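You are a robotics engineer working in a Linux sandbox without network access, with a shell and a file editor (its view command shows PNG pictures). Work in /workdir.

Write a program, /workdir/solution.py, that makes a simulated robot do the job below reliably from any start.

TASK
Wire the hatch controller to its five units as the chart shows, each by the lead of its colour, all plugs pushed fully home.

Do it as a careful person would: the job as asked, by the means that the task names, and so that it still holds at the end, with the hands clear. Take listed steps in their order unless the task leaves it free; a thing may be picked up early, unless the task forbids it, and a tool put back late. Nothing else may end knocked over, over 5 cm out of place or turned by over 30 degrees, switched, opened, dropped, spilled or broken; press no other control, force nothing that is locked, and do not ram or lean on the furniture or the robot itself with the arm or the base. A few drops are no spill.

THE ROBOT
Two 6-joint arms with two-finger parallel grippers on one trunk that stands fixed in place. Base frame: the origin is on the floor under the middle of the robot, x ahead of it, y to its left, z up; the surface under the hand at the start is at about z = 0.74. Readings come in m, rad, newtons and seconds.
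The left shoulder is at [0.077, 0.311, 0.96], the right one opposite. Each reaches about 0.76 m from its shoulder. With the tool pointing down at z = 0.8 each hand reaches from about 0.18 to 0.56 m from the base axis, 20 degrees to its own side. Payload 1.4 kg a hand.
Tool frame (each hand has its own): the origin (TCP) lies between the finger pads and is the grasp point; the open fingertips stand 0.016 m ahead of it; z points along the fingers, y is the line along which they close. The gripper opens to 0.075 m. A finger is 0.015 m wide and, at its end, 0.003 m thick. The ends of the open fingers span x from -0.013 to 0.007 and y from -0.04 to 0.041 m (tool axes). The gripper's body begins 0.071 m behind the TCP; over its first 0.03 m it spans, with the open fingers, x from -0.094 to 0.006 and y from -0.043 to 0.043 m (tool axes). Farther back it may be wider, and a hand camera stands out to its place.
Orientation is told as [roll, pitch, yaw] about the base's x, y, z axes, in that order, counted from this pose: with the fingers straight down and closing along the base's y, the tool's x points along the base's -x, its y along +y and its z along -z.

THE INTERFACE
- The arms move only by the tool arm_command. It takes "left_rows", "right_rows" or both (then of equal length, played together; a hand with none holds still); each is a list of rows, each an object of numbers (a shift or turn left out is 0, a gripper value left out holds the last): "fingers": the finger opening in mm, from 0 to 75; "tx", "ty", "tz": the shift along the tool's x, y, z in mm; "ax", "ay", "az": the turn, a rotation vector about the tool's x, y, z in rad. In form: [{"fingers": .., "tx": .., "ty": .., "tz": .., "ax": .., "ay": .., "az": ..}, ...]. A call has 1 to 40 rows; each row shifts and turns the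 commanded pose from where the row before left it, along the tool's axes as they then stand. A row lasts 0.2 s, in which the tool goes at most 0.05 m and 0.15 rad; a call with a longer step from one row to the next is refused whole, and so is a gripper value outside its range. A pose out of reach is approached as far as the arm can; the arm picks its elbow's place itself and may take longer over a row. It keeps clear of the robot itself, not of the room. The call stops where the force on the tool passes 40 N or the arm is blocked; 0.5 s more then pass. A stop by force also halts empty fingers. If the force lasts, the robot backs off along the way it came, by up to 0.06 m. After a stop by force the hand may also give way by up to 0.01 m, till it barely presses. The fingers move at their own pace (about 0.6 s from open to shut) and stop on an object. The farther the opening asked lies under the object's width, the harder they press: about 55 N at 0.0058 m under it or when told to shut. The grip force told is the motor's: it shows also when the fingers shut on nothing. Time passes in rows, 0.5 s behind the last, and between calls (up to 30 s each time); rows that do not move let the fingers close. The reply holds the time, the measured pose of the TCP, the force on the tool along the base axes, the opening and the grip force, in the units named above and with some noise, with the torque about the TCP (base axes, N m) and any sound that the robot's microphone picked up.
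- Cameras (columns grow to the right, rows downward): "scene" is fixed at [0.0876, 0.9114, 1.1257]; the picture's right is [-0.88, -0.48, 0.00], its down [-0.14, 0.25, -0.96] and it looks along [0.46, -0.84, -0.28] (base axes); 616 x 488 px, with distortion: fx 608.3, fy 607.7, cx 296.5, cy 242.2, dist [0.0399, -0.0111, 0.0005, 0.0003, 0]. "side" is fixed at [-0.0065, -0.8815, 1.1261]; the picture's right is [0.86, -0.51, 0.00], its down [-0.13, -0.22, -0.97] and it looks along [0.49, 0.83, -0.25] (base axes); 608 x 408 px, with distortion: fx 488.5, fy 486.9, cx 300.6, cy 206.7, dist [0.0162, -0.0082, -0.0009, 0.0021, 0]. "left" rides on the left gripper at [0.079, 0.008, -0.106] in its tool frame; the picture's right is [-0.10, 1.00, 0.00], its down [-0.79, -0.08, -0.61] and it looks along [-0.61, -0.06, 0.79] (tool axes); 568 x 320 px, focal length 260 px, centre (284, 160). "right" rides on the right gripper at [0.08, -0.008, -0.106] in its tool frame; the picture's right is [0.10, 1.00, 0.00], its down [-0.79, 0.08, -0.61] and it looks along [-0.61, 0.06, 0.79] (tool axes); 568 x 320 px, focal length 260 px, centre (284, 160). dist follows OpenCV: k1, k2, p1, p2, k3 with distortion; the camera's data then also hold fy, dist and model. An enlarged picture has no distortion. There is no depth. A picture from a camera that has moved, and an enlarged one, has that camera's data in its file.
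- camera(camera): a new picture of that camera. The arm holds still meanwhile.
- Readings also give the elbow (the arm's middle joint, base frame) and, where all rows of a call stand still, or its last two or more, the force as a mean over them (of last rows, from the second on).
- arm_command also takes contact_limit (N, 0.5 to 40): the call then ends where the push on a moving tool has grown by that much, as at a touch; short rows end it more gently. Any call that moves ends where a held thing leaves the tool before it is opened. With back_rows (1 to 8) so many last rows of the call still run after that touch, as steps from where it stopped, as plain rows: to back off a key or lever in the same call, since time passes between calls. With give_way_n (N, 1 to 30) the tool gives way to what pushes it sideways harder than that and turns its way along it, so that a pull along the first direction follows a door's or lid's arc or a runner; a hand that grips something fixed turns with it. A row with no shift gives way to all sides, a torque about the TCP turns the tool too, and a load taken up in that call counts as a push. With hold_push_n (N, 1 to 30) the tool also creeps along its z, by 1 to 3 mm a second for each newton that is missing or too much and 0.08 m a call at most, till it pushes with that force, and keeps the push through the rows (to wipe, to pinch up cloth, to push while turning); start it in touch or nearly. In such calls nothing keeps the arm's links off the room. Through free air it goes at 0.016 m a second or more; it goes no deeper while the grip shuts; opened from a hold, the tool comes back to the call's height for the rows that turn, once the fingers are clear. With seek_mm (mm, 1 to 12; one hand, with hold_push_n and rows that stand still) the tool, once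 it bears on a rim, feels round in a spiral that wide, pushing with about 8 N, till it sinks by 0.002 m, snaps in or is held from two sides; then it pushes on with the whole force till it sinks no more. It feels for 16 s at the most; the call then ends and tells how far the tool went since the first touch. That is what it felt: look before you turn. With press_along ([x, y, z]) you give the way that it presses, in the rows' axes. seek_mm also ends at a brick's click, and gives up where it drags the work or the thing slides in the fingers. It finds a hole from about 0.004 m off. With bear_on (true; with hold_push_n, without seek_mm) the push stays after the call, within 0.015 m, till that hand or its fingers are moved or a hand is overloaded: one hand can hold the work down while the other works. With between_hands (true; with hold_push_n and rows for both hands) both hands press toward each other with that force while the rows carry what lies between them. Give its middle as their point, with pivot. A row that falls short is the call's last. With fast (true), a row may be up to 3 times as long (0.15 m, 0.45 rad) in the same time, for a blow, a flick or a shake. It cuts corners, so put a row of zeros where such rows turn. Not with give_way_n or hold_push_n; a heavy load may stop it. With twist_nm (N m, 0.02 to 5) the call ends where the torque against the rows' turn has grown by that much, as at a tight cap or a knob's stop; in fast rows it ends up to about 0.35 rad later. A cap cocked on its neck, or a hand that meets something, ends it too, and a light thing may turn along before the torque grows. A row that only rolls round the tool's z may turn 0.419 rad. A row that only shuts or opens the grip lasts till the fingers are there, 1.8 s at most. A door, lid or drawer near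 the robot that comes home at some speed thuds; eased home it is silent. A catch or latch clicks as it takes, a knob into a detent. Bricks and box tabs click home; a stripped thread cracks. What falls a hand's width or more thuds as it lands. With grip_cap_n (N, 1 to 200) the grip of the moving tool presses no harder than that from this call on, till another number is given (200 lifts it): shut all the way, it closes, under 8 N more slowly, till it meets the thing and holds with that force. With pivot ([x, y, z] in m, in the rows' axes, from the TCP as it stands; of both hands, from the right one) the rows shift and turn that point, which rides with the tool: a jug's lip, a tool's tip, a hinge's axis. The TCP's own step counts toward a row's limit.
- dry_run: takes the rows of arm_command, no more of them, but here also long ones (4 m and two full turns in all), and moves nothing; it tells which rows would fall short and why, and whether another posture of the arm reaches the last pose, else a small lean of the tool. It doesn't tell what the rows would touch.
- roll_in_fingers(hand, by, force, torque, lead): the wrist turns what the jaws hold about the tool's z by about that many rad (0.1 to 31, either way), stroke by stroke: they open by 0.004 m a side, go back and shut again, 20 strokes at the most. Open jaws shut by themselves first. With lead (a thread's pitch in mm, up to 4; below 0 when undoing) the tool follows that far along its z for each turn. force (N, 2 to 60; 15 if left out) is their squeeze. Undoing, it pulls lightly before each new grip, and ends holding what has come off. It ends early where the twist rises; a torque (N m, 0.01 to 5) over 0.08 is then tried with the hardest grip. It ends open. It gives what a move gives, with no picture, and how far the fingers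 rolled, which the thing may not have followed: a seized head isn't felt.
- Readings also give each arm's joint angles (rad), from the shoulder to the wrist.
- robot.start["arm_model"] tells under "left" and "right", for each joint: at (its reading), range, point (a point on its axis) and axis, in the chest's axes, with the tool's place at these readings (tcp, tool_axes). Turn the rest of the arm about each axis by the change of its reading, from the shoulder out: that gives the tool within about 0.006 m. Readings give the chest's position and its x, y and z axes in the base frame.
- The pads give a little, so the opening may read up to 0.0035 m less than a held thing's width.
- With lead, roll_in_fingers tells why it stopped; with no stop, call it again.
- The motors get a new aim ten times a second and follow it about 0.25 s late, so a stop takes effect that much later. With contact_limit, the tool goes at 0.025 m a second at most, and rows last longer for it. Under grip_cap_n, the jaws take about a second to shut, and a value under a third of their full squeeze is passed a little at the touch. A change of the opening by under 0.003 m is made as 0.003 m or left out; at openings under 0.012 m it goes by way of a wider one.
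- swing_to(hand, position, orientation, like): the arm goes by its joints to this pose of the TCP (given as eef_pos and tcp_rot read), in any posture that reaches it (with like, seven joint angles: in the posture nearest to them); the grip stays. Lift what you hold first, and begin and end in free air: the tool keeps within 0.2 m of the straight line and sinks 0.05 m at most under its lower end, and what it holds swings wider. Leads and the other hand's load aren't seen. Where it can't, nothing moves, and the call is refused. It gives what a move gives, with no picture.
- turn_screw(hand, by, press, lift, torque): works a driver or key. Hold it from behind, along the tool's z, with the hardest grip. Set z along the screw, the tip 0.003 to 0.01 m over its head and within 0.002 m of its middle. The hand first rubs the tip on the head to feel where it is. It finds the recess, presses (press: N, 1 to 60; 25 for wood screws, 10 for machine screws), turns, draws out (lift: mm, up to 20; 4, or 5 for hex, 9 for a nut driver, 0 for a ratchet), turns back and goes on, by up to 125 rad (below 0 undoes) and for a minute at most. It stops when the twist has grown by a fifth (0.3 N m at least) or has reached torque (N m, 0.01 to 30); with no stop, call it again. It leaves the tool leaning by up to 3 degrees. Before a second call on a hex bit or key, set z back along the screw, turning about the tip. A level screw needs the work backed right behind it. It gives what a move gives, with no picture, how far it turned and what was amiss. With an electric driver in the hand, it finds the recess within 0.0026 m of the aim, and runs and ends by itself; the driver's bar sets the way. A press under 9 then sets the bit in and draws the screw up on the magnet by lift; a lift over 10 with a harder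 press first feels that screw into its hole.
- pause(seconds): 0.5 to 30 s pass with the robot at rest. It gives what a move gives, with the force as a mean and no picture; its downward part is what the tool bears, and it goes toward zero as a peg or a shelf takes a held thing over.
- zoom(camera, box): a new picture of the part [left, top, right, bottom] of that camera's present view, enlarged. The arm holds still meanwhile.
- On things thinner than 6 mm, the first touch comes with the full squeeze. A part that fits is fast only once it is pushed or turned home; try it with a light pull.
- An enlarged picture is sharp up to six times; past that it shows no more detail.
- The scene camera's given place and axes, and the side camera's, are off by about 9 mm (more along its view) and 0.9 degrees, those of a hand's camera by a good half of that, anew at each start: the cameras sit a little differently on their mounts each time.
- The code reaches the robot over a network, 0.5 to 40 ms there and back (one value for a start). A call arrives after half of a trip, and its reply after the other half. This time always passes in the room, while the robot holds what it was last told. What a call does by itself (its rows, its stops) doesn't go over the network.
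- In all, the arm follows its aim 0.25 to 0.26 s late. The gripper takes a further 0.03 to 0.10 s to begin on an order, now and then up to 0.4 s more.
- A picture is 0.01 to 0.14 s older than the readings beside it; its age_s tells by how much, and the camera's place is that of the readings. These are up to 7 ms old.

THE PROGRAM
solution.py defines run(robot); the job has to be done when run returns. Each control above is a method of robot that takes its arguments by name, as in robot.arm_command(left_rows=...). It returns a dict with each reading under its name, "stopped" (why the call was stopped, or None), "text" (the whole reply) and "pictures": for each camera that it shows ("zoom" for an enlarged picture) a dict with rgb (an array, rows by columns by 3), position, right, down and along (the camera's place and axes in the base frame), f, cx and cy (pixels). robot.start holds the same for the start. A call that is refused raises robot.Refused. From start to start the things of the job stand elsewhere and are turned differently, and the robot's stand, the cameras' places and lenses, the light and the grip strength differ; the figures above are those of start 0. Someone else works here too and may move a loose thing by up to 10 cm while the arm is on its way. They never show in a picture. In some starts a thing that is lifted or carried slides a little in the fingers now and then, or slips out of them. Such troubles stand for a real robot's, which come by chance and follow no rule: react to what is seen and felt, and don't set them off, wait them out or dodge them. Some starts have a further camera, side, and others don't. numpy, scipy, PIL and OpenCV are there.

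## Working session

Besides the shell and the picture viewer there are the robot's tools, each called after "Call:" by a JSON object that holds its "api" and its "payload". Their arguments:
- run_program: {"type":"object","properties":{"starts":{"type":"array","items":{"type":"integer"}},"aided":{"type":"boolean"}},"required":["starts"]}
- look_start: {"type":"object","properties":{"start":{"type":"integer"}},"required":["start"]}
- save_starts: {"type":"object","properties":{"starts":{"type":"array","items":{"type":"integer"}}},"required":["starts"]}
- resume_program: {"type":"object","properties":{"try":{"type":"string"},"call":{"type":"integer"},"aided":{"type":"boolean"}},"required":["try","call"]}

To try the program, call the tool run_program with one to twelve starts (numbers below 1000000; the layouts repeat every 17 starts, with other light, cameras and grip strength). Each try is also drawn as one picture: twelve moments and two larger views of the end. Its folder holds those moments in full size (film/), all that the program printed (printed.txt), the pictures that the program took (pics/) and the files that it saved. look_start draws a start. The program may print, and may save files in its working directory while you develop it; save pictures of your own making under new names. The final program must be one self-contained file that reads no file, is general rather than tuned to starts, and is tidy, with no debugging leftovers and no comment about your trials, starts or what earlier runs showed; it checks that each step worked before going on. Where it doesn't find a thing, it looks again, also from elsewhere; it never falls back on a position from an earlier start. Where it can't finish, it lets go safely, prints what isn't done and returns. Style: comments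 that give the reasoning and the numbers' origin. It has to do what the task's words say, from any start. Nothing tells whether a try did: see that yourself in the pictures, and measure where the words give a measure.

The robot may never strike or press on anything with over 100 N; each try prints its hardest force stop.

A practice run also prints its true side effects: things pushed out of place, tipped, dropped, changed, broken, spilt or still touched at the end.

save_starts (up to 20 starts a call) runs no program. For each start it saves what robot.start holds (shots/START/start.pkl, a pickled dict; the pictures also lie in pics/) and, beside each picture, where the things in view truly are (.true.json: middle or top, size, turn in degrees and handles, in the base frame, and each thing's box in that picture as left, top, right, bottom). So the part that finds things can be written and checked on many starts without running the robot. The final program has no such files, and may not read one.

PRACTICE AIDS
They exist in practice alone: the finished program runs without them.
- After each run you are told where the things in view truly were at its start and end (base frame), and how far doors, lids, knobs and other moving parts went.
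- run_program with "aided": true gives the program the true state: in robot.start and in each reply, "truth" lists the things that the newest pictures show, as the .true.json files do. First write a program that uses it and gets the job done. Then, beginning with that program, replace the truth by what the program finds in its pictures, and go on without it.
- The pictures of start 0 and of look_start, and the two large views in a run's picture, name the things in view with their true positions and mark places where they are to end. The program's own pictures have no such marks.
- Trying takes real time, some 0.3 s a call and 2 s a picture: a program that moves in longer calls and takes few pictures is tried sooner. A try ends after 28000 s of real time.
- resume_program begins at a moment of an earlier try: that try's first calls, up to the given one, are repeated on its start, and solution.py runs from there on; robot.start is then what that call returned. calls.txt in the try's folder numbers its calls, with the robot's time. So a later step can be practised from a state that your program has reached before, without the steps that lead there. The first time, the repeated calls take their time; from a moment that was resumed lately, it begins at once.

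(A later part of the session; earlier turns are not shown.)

View /workdir/view/a.png

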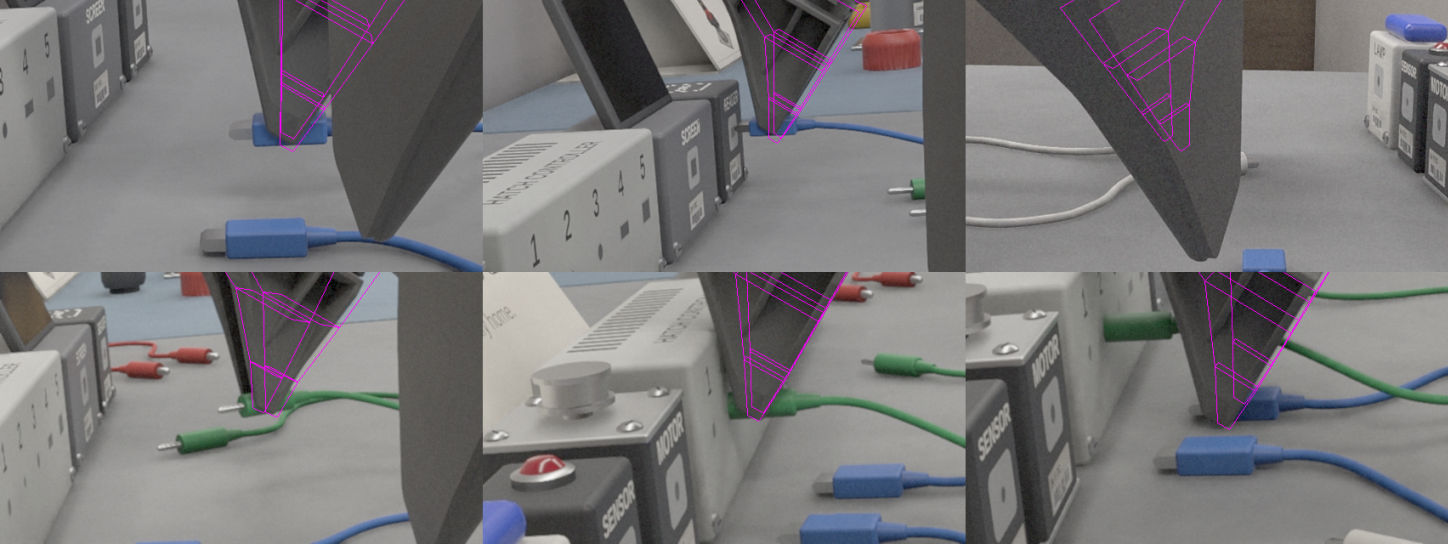

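```bash
cd /workdir && ls -la parts dev && wc -l parts/* dev/*.py
```

```text
dev:
total 395224
drwxr-xr-x 2 agent agent     4096 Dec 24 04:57 .
drwxr-xr-x 9 agent agent     4096 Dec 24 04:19 ..
-rw-r--r-- 1 agent agent     2298 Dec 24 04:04 base0.py
-rwxr-xr-x 1 agent agent      215 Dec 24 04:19 build.sh
-rw-r--r-- 1 agent agent  1758651 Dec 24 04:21 cals.pkl
-rw-r--r-- 1 agent agent     2428 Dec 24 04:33 exp1.py
-rw-r--r-- 1 agent agent     3864 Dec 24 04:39 exp2.py
-rw-r--r-- 1 agent agent     3733 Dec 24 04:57 exp3.py
-rw-r--r-- 1 agent agent     5161 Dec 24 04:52 exp_common.py
-rw-r--r-- 1 agent agent     2419 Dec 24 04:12 kfit.py
-rw-r--r-- 1 agent agent      687 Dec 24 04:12 kfit0.pkl
-rw-r--r-- 1 agent agent      687 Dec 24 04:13 kfit12.pkl
-rw-r--r-- 1 agent agent      687 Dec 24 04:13 kfit13.pkl
-rw-r--r-- 1 agent agent      687 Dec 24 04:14 kfit16.pkl
-rw-r--r-- 1 agent agent     1838 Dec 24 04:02 kin.py
-rw-r--r-- 1 agent agent    45428 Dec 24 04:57 lib.py
-rw-r--r-- 1 agent agent      980 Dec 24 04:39 logwrap.py
-rw-r--r-- 1 agent agent     1798 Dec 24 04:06 mont.py
-rw-r--r-- 1 agent agent     1891 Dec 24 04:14 rowtex.py
-rw-r--r-- 1 agent agent     2268 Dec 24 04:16 rowtex2.py
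-rw-r--r-- 1 agent agent     4568 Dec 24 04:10 sfm.py
-rw-r--r-- 1 agent agent 98961201 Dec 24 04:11 sfm0.pkl
-rw-r--r-- 1 agent agent 98772563 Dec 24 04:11 sfm12.pkl
-rw-r--r-- 1 agent agent 98591154 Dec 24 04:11 sfm13.pkl
-rw-r--r-- 1 agent agent 98614565 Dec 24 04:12 sfm16.pkl
-rw-r--r-- 1 agent agent      998 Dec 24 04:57 t_block.py
-rw-r--r-- 1 agent agent     1469 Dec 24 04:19 t_cal.py
-rw-r--r-- 1 agent agent     1097 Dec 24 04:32 t_find.py
-rw-r--r-- 1 agent agent      964 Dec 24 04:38 t_k.py
-rw-r--r-- 1 agent agent     1103 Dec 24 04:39 t_mask.py
-rw-r--r-- 1 agent agent     1437 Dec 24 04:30 t_rest.py
-rw-r--r-- 1 agent agent     2525 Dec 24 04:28 t_shape.py
-rw-r--r-- 1 agent agent  7833728 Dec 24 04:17 tex.npy

parts:
total 64
drwxr-xr-x 2 agent agent  4096 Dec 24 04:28 .
drwxr-xr-x 9 agent agent  4096 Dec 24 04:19 ..
-rw-r--r-- 1 agent agent   213 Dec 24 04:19 00_head.py
-rw-r--r-- 1 agent agent  5613 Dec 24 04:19 10_geometry.py
-rw-r--r-- 1 agent agent  7490 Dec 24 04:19 20_panel.py
-rw-r--r-- 1 agent agent  8164 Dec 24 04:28 30_calibration.py
-rw-r--r-- 1 agent agent  2598 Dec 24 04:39 35_fingers.py
-rw-r--r-- 1 agent agent 11672 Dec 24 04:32 40_plugs.py
-rw-r--r-- 1 agent agent  9678 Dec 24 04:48 50_arm.py
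     9 parts/00_head.py
   159 parts/10_geometry.py
   144 parts/20_panel.py
   167 parts/30_calibration.py
    48 parts/35_fingers.py
   222 parts/40_plugs.py
   196 parts/50_arm.py
    43 dev/base0.py
    32 dev/exp1.py
    46 dev/exp2.py
    45 dev/exp3.py
    84 dev/exp_common.py
    35 dev/kfit.py
    39 dev/kin.py
   945 dev/lib.py
    19 dev/logwrap.py
    34 dev/mont.py
    31 dev/rowtex.py
    30 dev/rowtex2.py
    70 dev/sfm.py
    13 dev/t_block.py
    26 dev/t_cal.py
    16 dev/t_find.py
    17 dev/t_k.py
    16 dev/t_mask.py
    28 dev/t_rest.py
    38 dev/t_shape.py
  2552 total
```

```bash
cd /workdir && cat parts/00_head.py parts/10_geometry.py parts/20_panel.py
```

```text
"""Wire the hatch controller to its five units."""
import numpy as np
import cv2
from scipy.spatial.transform import Rotation

MM = 0.001
DEG = np.pi / 180
SIDES = ("left", "right")
UP = np.array([0.0, 0.0, 1.0])


# ---------------------------------------------------------------- geometry
# Poses are 4x4 matrices. Lengths are in metres unless a comment says mm.

FINGERS_DOWN = np.diag([-1.0, 1.0, -1.0])   # tool axes at roll = pitch = yaw = 0


def norm(v):
    return np.linalg.norm(v, axis=-1)


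def wrap(angle):
    return (angle + np.pi) % (2 * np.pi) - np.pi


def skew(v):
    """Matrices K with K @ w == cross(v, w), for one vector or many."""
    v = np.asarray(v, float)
    k = np.zeros(v.shape[:-1] + (3, 3))
    k[..., 2, 1], k[..., 0, 2], k[..., 1, 0] = v[..., 0], v[..., 1], v[..., 2]
    return k - np.swapaxes(k, -1, -2)


def turn(vector):
    """Rotation matrix of a rotation vector."""
    angle = float(np.sqrt(np.dot(vector, vector)))
    if angle < 1e-12:
        return np.eye(3)
    k = skew(np.asarray(vector) / angle)
    return np.eye(3) + np.sin(angle) * k + (1 - np.cos(angle)) * k @ k


def turn_vector(matrix):
    return Rotation.from_matrix(matrix).as_rotvec()


def pose(position=(0, 0, 0), axes=np.eye(3)):
    t = np.eye(4)
    t[:3, :3], t[:3, 3] = axes, position
    return t


def level_pose(position, yaw):
    return pose(position, turn(yaw * UP))


def inverse(t):
    return pose(-t[:3, :3].T @ t[:3, 3], t[:3, :3].T)


def carry(t, points):
    """Points given in frame t, told in the frame that t is given in."""
    return np.asarray(points) @ t[:3, :3].T + t[:3, 3]


def raised(t, height):
    return pose(height * UP) @ t


def heading(t):
    return np.arctan2(t[1, 0], t[0, 0])


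class Chain:
    """Kinematics of one arm, from the arm_model of the start readings."""

    JOINTS = [0, 1, 3, 4, 5, 6]   # the third of the seven readings is a locked joint

    def __init__(self, start, side):
        model = start["arm_model"][side]
        chest = pose(start["chest position"], np.transpose(start["chest axes"]))
        self.home = np.array(model["at"])[self.JOINTS]
        self.low, self.high = np.array(model["range"])[self.JOINTS].T
        self.points = carry(chest, model["point"])[self.JOINTS]
        axes = np.array(model["axis"])[self.JOINTS] @ chest[:3, :3].T
        self.axes = axes / norm(axes)[:, None]
        self.skews = skew(self.axes)
        tool_axes = turn(turn_vector(np.transpose(model["tool_axes"])))
        self.tool = chest @ pose(model["tcp"], tool_axes)

    def links(self, q):
        """Tool pose, and a point on and the direction of each joint axis."""
        by = (q - self.home)[:, None, None]
        turns = np.eye(3) + np.sin(by) * self.skews + (1 - np.cos(by)) * self.skews @ self.skews
        axes, shift = np.eye(3), np.zeros(3)
        points, directions = np.empty((6, 3)), np.empty((6, 3))
        for i in range(6):
            points[i], directions[i] = axes @ self.points[i] + shift, axes @ self.axes[i]
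            axes = axes @ turns[i]
            shift = points[i] - axes @ self.points[i]
        return pose(shift, axes) @ self.tool, points, directions

    def forward(self, q):
        return self.links(q)[0]

    def solve(self, target, q):
        """Damped Newton steps from q; gives the angles and how far they miss (m)."""
        lever = 0.3   # weighs a turn as the shift that it gives at a forearm's length
        for _ in range(40):
            tool, points, axes = self.links(q)
            miss = np.r_[target[:3, 3] - tool[:3, 3],
                         lever * turn_vector(target[:3, :3] @ tool[:3, :3].T)]
            if norm(miss) < 1e-5:
                break
            jac = np.vstack([np.cross(axes, tool[:3, 3] - points).T, lever * axes.T])
            step = np.linalg.solve(jac.T @ jac + 1e-4 * np.eye(6), jac.T @ miss)
            moved = np.clip(q + step * min(1.0, 0.5 / np.abs(step).max()), self.low, self.high)
            if norm(moved - q) < 1e-5:
                break
            q = moved
        return q, float(norm(miss))


class Shot:
    """One picture of a hand camera, whole or enlarged."""

    def __init__(self, picture):
        self.rgb = np.asarray(picture["rgb"])
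        self.grey = self.rgb.astype(np.float32).mean(axis=2)
        self.f = float(picture["f"])
        # cx, cy count from the picture's corner, array indices from the first pixel's middle.
        self.centre = np.array([picture["cx"], picture["cy"]], float) - 0.5
        self.size = np.array(self.rgb.shape[1::-1])

    def pixels(self, seen):
        """Pixels of points given in the camera's frame."""
        return self.centre + self.f * seen[..., :2] / np.maximum(seen[..., 2:], 1e-3)

    def slopes(self, pixels):
        return (np.asarray(pixels) - self.centre) / self.f

    def rays(self, pixels):
        slopes = self.slopes(pixels)
        rays = np.concatenate([slopes, np.ones_like(slopes[..., :1])], axis=-1)
        return rays / norm(rays)[..., None]

    def shows(self, pixels, margin=2):
        return np.all((pixels >= margin) & (pixels <= self.size - 1 - margin), axis=-1)


def sample(image, pixels):
    """Bilinear samples of an image on a 2-D array of pixel places."""
    return cv2.remap(image, np.asarray(pixels, np.float32), None, cv2.INTER_LINEAR,
                     borderMode=cv2.BORDER_REPLICATE)


def blur(image, sigma):
    return cv2.GaussianBlur(image, (0, 0), max(float(sigma), 0.3))


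def disc(diameter):
    size = 2 * max(int(round((diameter - 1) / 2)), 0) + 1
    return cv2.getStructuringElement(cv2.MORPH_ELLIPSE, (size, size))


def peak_shift(before, at, after):
    """Where the parabola through three samples has its top, counted from the middle one."""
    return 0.5 * (before - after) / np.minimum(before - 2 * at + after, -1e-9)


# ---------------------------------------------------------------- the row of boxes
# The six boxes are bolted down with their fronts in one plane, the "panel". Its frame has the
# origin in the mouth of port 3, x into the sockets and z up. Places on the fronts are (u, v) in mm,
# to the right and upward; they are the equipment's dimensions, measured in rectified close-ups.

SOCKET_HEIGHT = 36 * MM   # of all ten sockets, over the table
SOCKETS = {               # u, and the hole's diameter or its width and height
    "LAMP": (-300, (6.5,)), "SENSOR": (-222, (4.5,)), "MOTOR": (-150, (6.5,)),
    "port 1": (-76, (6.5,)), "port 2": (-38, (4.5,)), "port 3": (0, (6.5,)),
    "port 4": (38, (13.2, 5.7)), "port 5": (76, (13.0, 9.0)),
    "SCREEN": (180, (13.0, 9.0)), "READER": (295, (13.2, 5.7)),
}
DIGITS = {                # the pen strokes, 2 mm wide, of the number 20 mm over each port
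    "port 1": [(-2.4, 3.8), (0.3, 4.8), (0.3, -4.6), (-2.5, -4.6), (2.9, -4.6)],
    "port 2": [(-2.8, 3.5), (-1.2, 4.8), (1.1, 4.7), (2.4, 3.4), (2.1, 1.2), (-1.9, -2.5),
               (-3.0, -4.4), (2.6, -4.6)],
    "port 3": [(-2.6, 3.9), (-0.6, 5.1), (1.9, 4.4), (2.4, 2.3), (0.3, 0.3), (2.7, -1.5),
               (2.1, -3.9), (-0.7, -4.7), (-2.8, -3.3)],
    "port 4": [(1.8, -4.5), (1.4, 5.2), (-3.8, -2.0), (3.1, -2.4)],
    "port 5": [(2.0, 4.9), (-2.6, 4.7), (-2.8, 0.6), (1.1, 1.1), (2.8, -0.8), (2.1, -3.8),
               (-0.7, -4.7), (-2.9, -3.5)],
}


def on_front(u, v):
    """Panel coordinates of places (u, v) on the fronts."""
    u, v = np.broadcast_arrays(u, v)
    return np.stack([np.zeros(u.shape), -u * MM, v * MM], axis=-1)


def box_distance(points, half, radius):
    """Signed distance from a box with rounded edges, in two or three dimensions."""
    d = np.abs(points) - (np.asarray(half) - radius)
    return norm(np.maximum(d, 0)) + np.minimum(d.max(axis=-1), 0) - radius


def draw_front(name, du, v):
    """How the front looks round one socket (0 dark to 1 light), du mm to the right of it."""
    places = np.stack([du, v], axis=-1)
    size = np.array(SOCKETS[name][1])
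    dark = norm(places) - size[0] / 2 if len(size) == 1 else box_distance(places, size / 2, 0)
    if name in DIGITS:
        stroke = np.array(DIGITS[name]) + (0, 20)
        for a, b in zip(stroke, stroke[1:]):
            along = np.clip((places - a) @ (b - a) / norm(b - a) ** 2, 0, 1)
            dark = np.minimum(dark, norm(places - a - along[..., None] * (b - a)) - 1)
    elif name != "LAMP":   # the dark units have a light patch and a light label; the lamp is light
        light = np.minimum(box_distance(places - (0, 0.1), (13.07, 10.15), 3.5),
                           box_distance(places - (0, -23.1), (17.12, 7.17), 0))
        dark = np.minimum(dark, -light)
    return np.clip(0.5 + dark / 0.3, 0, 1).astype(np.float32)


def list_marks():
    """Small windows (socket, du, v, half width, half height) that can each be found alone."""
    marks = []
    for name, (_, size) in SOCKETS.items():
        marks.append((name, 0, 0, size[0] / 2 + 2.5, size[-1] / 2 + 2.5))
        if name in DIGITS:
            marks.append((name, 0, 20, 6, 7.5))
        elif name != "LAMP":
            for way in (-1, 1):
                marks += [(name, 12 * way, 0, 3.5, 12.5), (name, 17.3 * way, -23, 2, 9.5)]
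    return marks


MARKS = list_marks()


def grid(half_width, half_height, step):
    """Offsets (to the right, upward) of a picture's samples from its middle."""
    columns, rows = int(round(half_width / step)), int(round(half_height / step))
    return np.meshgrid(np.arange(-columns, columns + 1) * step, np.arange(rows, -rows - 1, -1) * step)


def match_marks(shots, panel, reach, marks=MARKS):
    """Find marks within reach mm of where the panel's pose in the camera's frame puts them.

    Gives {mark: (point on the panel, slopes of the ray to it, their standard deviation)}.
    """
    step, found = 0.25, {}
    for mark in marks:
        name, du, v, half_width, half_height = mark
        u = SOCKETS[name][0] + du
        seen = carry(panel, on_front(u, v))
        if seen[2] < 0.05 or seen @ panel[:3, 0] < 0.4 * norm(seen):   # behind, or too grazing
            continue
        corners = carry(panel, on_front(u + half_width * np.array([-1, 1, 1, -1]),
                                        v + half_height * np.array([1, 1, -1, -1])))
        showing = [s for s in shots if s.shows(s.pixels(corners)).all()]
        if not showing:
            continue
        shot = max(showing, key=lambda s: s.f)
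        pixel = seen[2] / shot.f / MM
        if pixel > 1.6:
            continue
        gu, gv = grid(half_width, half_height, step)
        pattern = blur(draw_front(name, du + gu, v + gv), 0.65 * pixel / step)
        gu, gv = grid(gu.max() + reach, gv.max() + reach, step)
        patch = sample(shot.grey, shot.pixels(carry(panel, on_front(u + gu, v + gv))))
        score = cv2.matchTemplate(blur(patch, 0.6), blur(pattern, 0.6), cv2.TM_CCOEFF_NORMED)
        row, col = np.unravel_index(score.argmax(), score.shape)
        inner = 0 < row < score.shape[0] - 1 and 0 < col < score.shape[1] - 1
        window = patch[row:row + pattern.shape[0], col:col + pattern.shape[1]]
        # A finger, plug or cable over the mark spoils the likeness or the contrast.
        if not inner or score[row, col] < 0.88 or window.std() < 0.3 * pattern.std() * window.mean():
            continue
        shift_u = (col + peak_shift(*score[row, col - 1:col + 2]) - score.shape[1] // 2) * step
        shift_v = (score.shape[0] // 2 - row - peak_shift(*score[row - 1:row + 2, col])) * step
        ray = carry(panel, on_front(u + shift_u, v + shift_v))
        sigma = np.hypot(0.15 / shot.f, 0.06 * MM / seen[2])   # the picture's and the model's share
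        found[mark] = (on_front(u, v), ray[:2] / ray[2], sigma)
    return found


def find_controller(shot, camera):
    """Search a picture for the controller's five holes and numbers.

    The camera's read pose can be 6 degrees off, so the fronts are tried at several rolls as well
    as distances and yaws. Gives the likeness and the panel's pose as this camera pose sees it.
    """
    step = 1.6
    du, v = grid(88, 19.2, step / 4)
    pattern = np.min([draw_front(n, du - SOCKETS[n][0], v + 10) for n in DIGITS], axis=0)
    pattern = blur(1 - pattern, 1.6 * 4 / step)[::4, ::4]
    # Thin dark things against their ground, whatever the light.
    ground = cv2.morphologyEx(shot.grey, cv2.MORPH_CLOSE, disc(shot.f * 0.05))
    ink = blur(np.clip(1 - shot.grey / (ground + 1), 0, 0.6), shot.f * 0.005)
    u, v = grid(320, 70, step)
    places, best = on_front(u, v), (-1.0, None)
    for distance in np.geomspace(0.17, 0.42, 38):
        for roll in np.arange(-10, 10.1, 2) * DEG:
            for yaw in (-7 * DEG, 0, 7 * DEG):
                origin = (camera[0, 3] + distance, camera[1, 3], TABLE_GUESS + SOCKET_HEIGHT)
                plane = pose(origin, turn(yaw * UP) @ turn((roll, 0, 0)))
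                flat = sample(ink, shot.pixels(carry(inverse(camera) @ plane, places)))
                score = cv2.matchTemplate(flat, pattern, cv2.TM_CCOEFF_NORMED)
                row, col = np.unravel_index(score.argmax(), score.shape)
                if score[row, col] > best[0]:
                    middle = row + pattern.shape[0] // 2, col + pattern.shape[1] // 2
                    best = float(score[row, col]), plane @ pose(on_front(u[middle], v[middle] - 10))
    return best
```

```bash
cd /workdir && cat parts/30_calibration.py parts/35_fingers.py
```

```text
# ---------------------------------------------------------------- calibration by sight
# The joints read a few degrees off and the cameras sit some millimetres off, anew at each start.
# Every look at the panel is kept, and all are fitted together with these unknowns.

TABLE_GUESS = 0.74
# Standard deviations before anything is seen: the brief's 2 to 6 degrees, which lie mostly in the
# base and wrist joints, and its figures for a hand camera's mount.
JOINT_DOUBT = np.array([2.0, 0.8, 0.8, 3.0, 2.0, 3.0]) * DEG
MOUNT_DOUBT = np.array([6 * MM] * 3 + [0.35 * DEG] * 3)
PANEL_DOUBT = np.array([0.3, 0.3, 2 * MM, 20 * DEG])
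# What is left from one posture to the next: play in the gears, by joint.
PLAY = np.array([0.08, 0.04, 0.04, 0.08, 0.1, 0.12]) * DEG
# The links bend under their weight: rad per N m about each joint, and masses (kg) for that torque.
BENDING = np.array([0, 0.05, 0.03, 0.4, 0.8, 0.8]) * DEG
LINK_MASSES = np.array([0, 1.5, 1.0, 0.45, 0.4, 0.7])
# The point of a fingertip that the hand camera sees foremost: tool x, y past the opening, z.
FINGERTIP = np.array([5.5, 2.3, 17.0]) * MM


class Look:
    """What one hand camera saw while its arm stood still."""

    def __init__(self, side, q, opening):
        self.side, self.q, self.opening = side, q, opening
        self.shots, self.marks = [], {}
        self.play = np.zeros(6)


def ray_residuals(camera, points, slopes, sigmas, tolerance):
    """Weighted misses of rays, and their derivative by a shift of the points."""
    seen = carry(inverse(camera), points)
    ideal = seen[:, :2] / seen[:, 2:]
    weight = 1 / np.hypot(sigmas, norm(ideal - slopes) / tolerance)   # Cauchy: strays count little
    by_seen = np.concatenate([np.broadcast_to(np.eye(2), (len(seen), 2, 2)), -ideal[:, :, None]], axis=2)
    by_point = by_seen @ camera[:3, :3].T * (weight / seen[:, 2])[:, None, None]
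    return ((ideal - slopes) * weight[:, None]).ravel(), by_point


class Calibration:
    """Where the tools, the cameras and the panel truly are."""

    def __init__(self, start):
        self.chains = {s: Chain(start, s) for s in SIDES}
        self.given_mounts = {}
        for side in SIDES:
            p = start["pictures"][side]
            axes = turn(turn_vector(np.column_stack([p["right"], p["down"], p["along"]])))
            self.given_mounts[side] = inverse(self.chains[side].tool) @ pose(p["position"], axes)
        # For each arm six joint offsets and the mount's shift and turn; then the panel's x, y, z, yaw.
        self.expected = np.r_[np.zeros(24), 0.5, 0.0, TABLE_GUESS + SOCKET_HEIGHT, 0.0]
        self.doubt = np.r_[np.tile(np.r_[JOINT_DOUBT, MOUNT_DOUBT], 2), PANEL_DOUBT]
        self.values = self.expected.copy()
        self.looks = []
        self.fingertips = {}   # side: (points in the tool's frame, slopes, standard deviations)

    def arm_values(self, side):
        return self.values[12 * SIDES.index(side):][:12]

    @property
    def panel(self):
        return level_pose(self.values[24:27], self.values[27])

    @property
    def table(self):
        return self.values[26] - SOCKET_HEIGHT

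    def socket(self, name):
        return self.panel @ pose(on_front(SOCKETS[name][0], 0))

    def mount(self, side):
        values = self.arm_values(side)
        given = self.given_mounts[side]
        return pose(given[:3, 3] + values[6:9], turn(values[9:12]) @ given[:3, :3])

    def joint_errors(self, side, q):
        """True less read joint angles."""
        tool, points, axes = self.chains[side].links(q)
        centres = (points + np.vstack([points[1:], tool[:3, 3]])) / 2
        levers = np.triu(np.einsum("ijk,ik->ij", centres - points[:, None], axes @ skew(UP)))
        return self.arm_values(side)[:6] + BENDING * 9.81 * (levers @ LINK_MASSES)

    def links(self, side, q, play=0.0):
        return self.chains[side].links(q + self.joint_errors(side, q) + play)

    def tool(self, look):
        return self.links(look.side, look.q, look.play)[0]

    def camera(self, look):
        return self.tool(look) @ self.mount(look.side)

    def _linearise(self, look, tolerance):
        points, slopes, sigmas = (np.array(a) for a in zip(*look.marks.values()))
        tool, pivots, axes = self.links(look.side, look.q, look.play)
        camera, panel = tool @ self.mount(look.side), self.panel
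        points = carry(panel, points)
        miss, by_point = ray_residuals(camera, points, slopes, sigmas, tolerance)
        moves = np.zeros((len(points), 3, 28))   # of each point relative to the camera
        first = 12 * SIDES.index(look.side)
        moves[:, :, first:first + 6] = np.cross(points[:, None] - pivots, axes).transpose(0, 2, 1)
        moves[:, :, first + 6:first + 9] = -tool[:3, :3]
        moves[:, :, first + 9:first + 12] = skew(points - camera[:3, 3]) @ tool[:3, :3]
        moves[:, :, 24:27] = np.eye(3)
        moves[:, :, 27] = np.cross(UP, points - panel[:3, 3])
        return miss, (by_point @ moves).reshape(-1, 28), first

    def fit(self, tolerances=(3, 2)):
        """One Gauss-Newton step per tolerance (in standard deviations) for stray matches."""
        for tolerance in tolerances:
            normal = np.diag(self.doubt ** -2)
            slope = normal @ (self.values - self.expected)
            for side, (points, slopes, sigmas) in self.fingertips.items():
                mount, first = self.mount(side), 12 * SIDES.index(side) + 6
                miss, by_point = ray_residuals(mount, points, slopes, sigmas, 1e3)
                jac = np.concatenate([-by_point, by_point @ skew(points - mount[:3, 3])], 2).reshape(-1, 6)
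                normal[first:first + 6, first:first + 6] += jac.T @ jac
                slope[first:first + 6] += jac.T @ miss
            plays = []
            for look in (k for k in self.looks if k.marks):
                # Each look's own play is eliminated (Schur complement), and recovered below.
                miss, jac, first = self._linearise(look, tolerance)
                own = jac[:, first:first + 6]
                spread = np.linalg.inv(own.T @ own + np.diag(PLAY ** -2))
                shared, own_slope = own.T @ jac, own.T @ miss + look.play / PLAY ** 2
                normal += jac.T @ jac - shared.T @ spread @ shared
                slope += jac.T @ miss - shared.T @ spread @ own_slope
                plays.append((look, spread, shared, own_slope))
            step = -np.linalg.solve(normal, slope)
            self.values += step
            for look, spread, shared, own_slope in plays:
                look.play = look.play - spread @ (own_slope + shared @ step)

    def misses(self, look):
        """How far each mark of a look lies from the fitted model, in standard deviations."""
        panel = inverse(self.camera(look)) @ self.panel
        misses = {}
        for mark, (point, slopes, sigma) in look.marks.items():
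            seen = carry(panel, point)
            misses[mark] = float(norm(seen[:2] / seen[2] - slopes) / sigma)
        return misses

    def add(self, look, reach=3.0):
        """Match the panel's marks in a look and take it into the fit; tells how many held."""
        if look not in self.looks:
            self.looks.append(look)
        look.marks = match_marks(look.shots, inverse(self.camera(look)) @ self.panel, reach)
        self.fit((12, 4, 2))
        held = {m: look.marks[m] for m, miss in self.misses(look).items() if miss < 5}
        look.marks = held if len(held) >= 3 else {}
        if not look.marks:
            look.play = np.zeros(6)
        self.fit((2,))
        return len(look.marks)

    def add_first(self, look):
        """As add, for an arm of which nothing is known yet. Changes nothing if it fails."""
        camera = self.camera(look)
        likeness, panel = find_controller(look.shots[0], camera)
        on_controller = [m for m in MARKS if m[0] in DIGITS]
        look.marks = match_marks(look.shots, inverse(camera) @ panel, 5.0, on_controller)
        if likeness < 0.5 or len(look.marks) < 6:
            return 0
        self.looks.append(look)
        self.fit((1e3, 1e3, 100, 10))
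        self.add(look, 5.0)
        return self.add(look)


def find_fingertip(shot, mount, point):
    """Slopes of the ray to the fingertip at a point of the tool's frame, dark against the table."""
    to_camera, way = inverse(mount), np.sign(point[1])
    seen = carry(to_camera, point)
    expected, scale = shot.pixels(seen), shot.f / seen[2] * MM
    # The finger's round end is the outline's foremost point, looking ahead and a little outward.
    ahead = shot.pixels(carry(to_camera, point + (0, 0.25 * way * MM, MM))) - expected
    grey = blur(shot.grey, 1.0)
    cut = cv2.threshold(np.minimum(grey, np.percentile(grey, 70)).astype(np.uint8), 0, 1, cv2.THRESH_OTSU)[0]
    dark = cv2.morphologyEx((grey <= cut).astype(np.uint8), cv2.MORPH_OPEN, disc(scale))
    labels = cv2.connectedComponents(dark)[1]
    tips = []
    for label in set(labels[-1]) - {0}:   # the fingers come in over the picture's lower edge
        pixels = np.argwhere(labels == label)[:, ::-1]
        behind = (pixels @ ahead).max() / norm(ahead) - pixels @ ahead / norm(ahead)
        tip = np.average(pixels, axis=0, weights=np.clip(0.6 - behind / scale, 0, None))
        area = np.sum(norm(pixels - tip) < 6 * scale) / scale ** 2   # mm^2 of the last 6 mm
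        if shot.shows(tip, 10) and 18 < area < 40:
            tips.append(tip)
    return shot.slopes(min(tips, key=lambda t: norm(t - expected))) if tips else None


# Sections of a finger, in mm: tool z, least and greatest x, thickness. From the brief and close-ups.
FINGER = np.array([(17.5, 1, 6.5, 3.5), (-3, -11, 7.5, 5.5), (-35, -30, 7.5, 19), (-71, -94, 7.5, 32)])


def finger_corners(way, opening, first):
    """Corners (tool frame) of the piece of a finger between two of its sections."""
    return np.array([(x * MM, way * (opening / 2 + y * MM), z * MM)
                     for z, back, front, thick in FINGER[first:first + 2]
                     for x in (back, front) for y in (0, thick)])


def fill_outline(image, pixels, value=1):
    hull = cv2.convexHull(np.round(np.clip(pixels, -1e4, 1e4) * 16).astype(np.int32))
    cv2.fillConvexPoly(image, hull, value, shift=4)


def gripper_mask(shot, mount, opening):
    """The pixels that the hand's own gripper hides."""
    mask, to_camera = np.zeros(shot.grey.shape, np.uint8), inverse(mount)
    body = np.array([(x, y, z) for x in (-94, 8) for y in (-75, 75) for z in (-60, -75)]) * MM
    pieces = [finger_corners(way, opening, i) for way in (-1, 1) for i in range(len(FINGER) - 1)]
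    for corners in pieces + [body]:
        fill_outline(mask, shot.pixels(carry(to_camera, corners)))
    return cv2.dilate(mask, disc(shot.f * 0.008))
```

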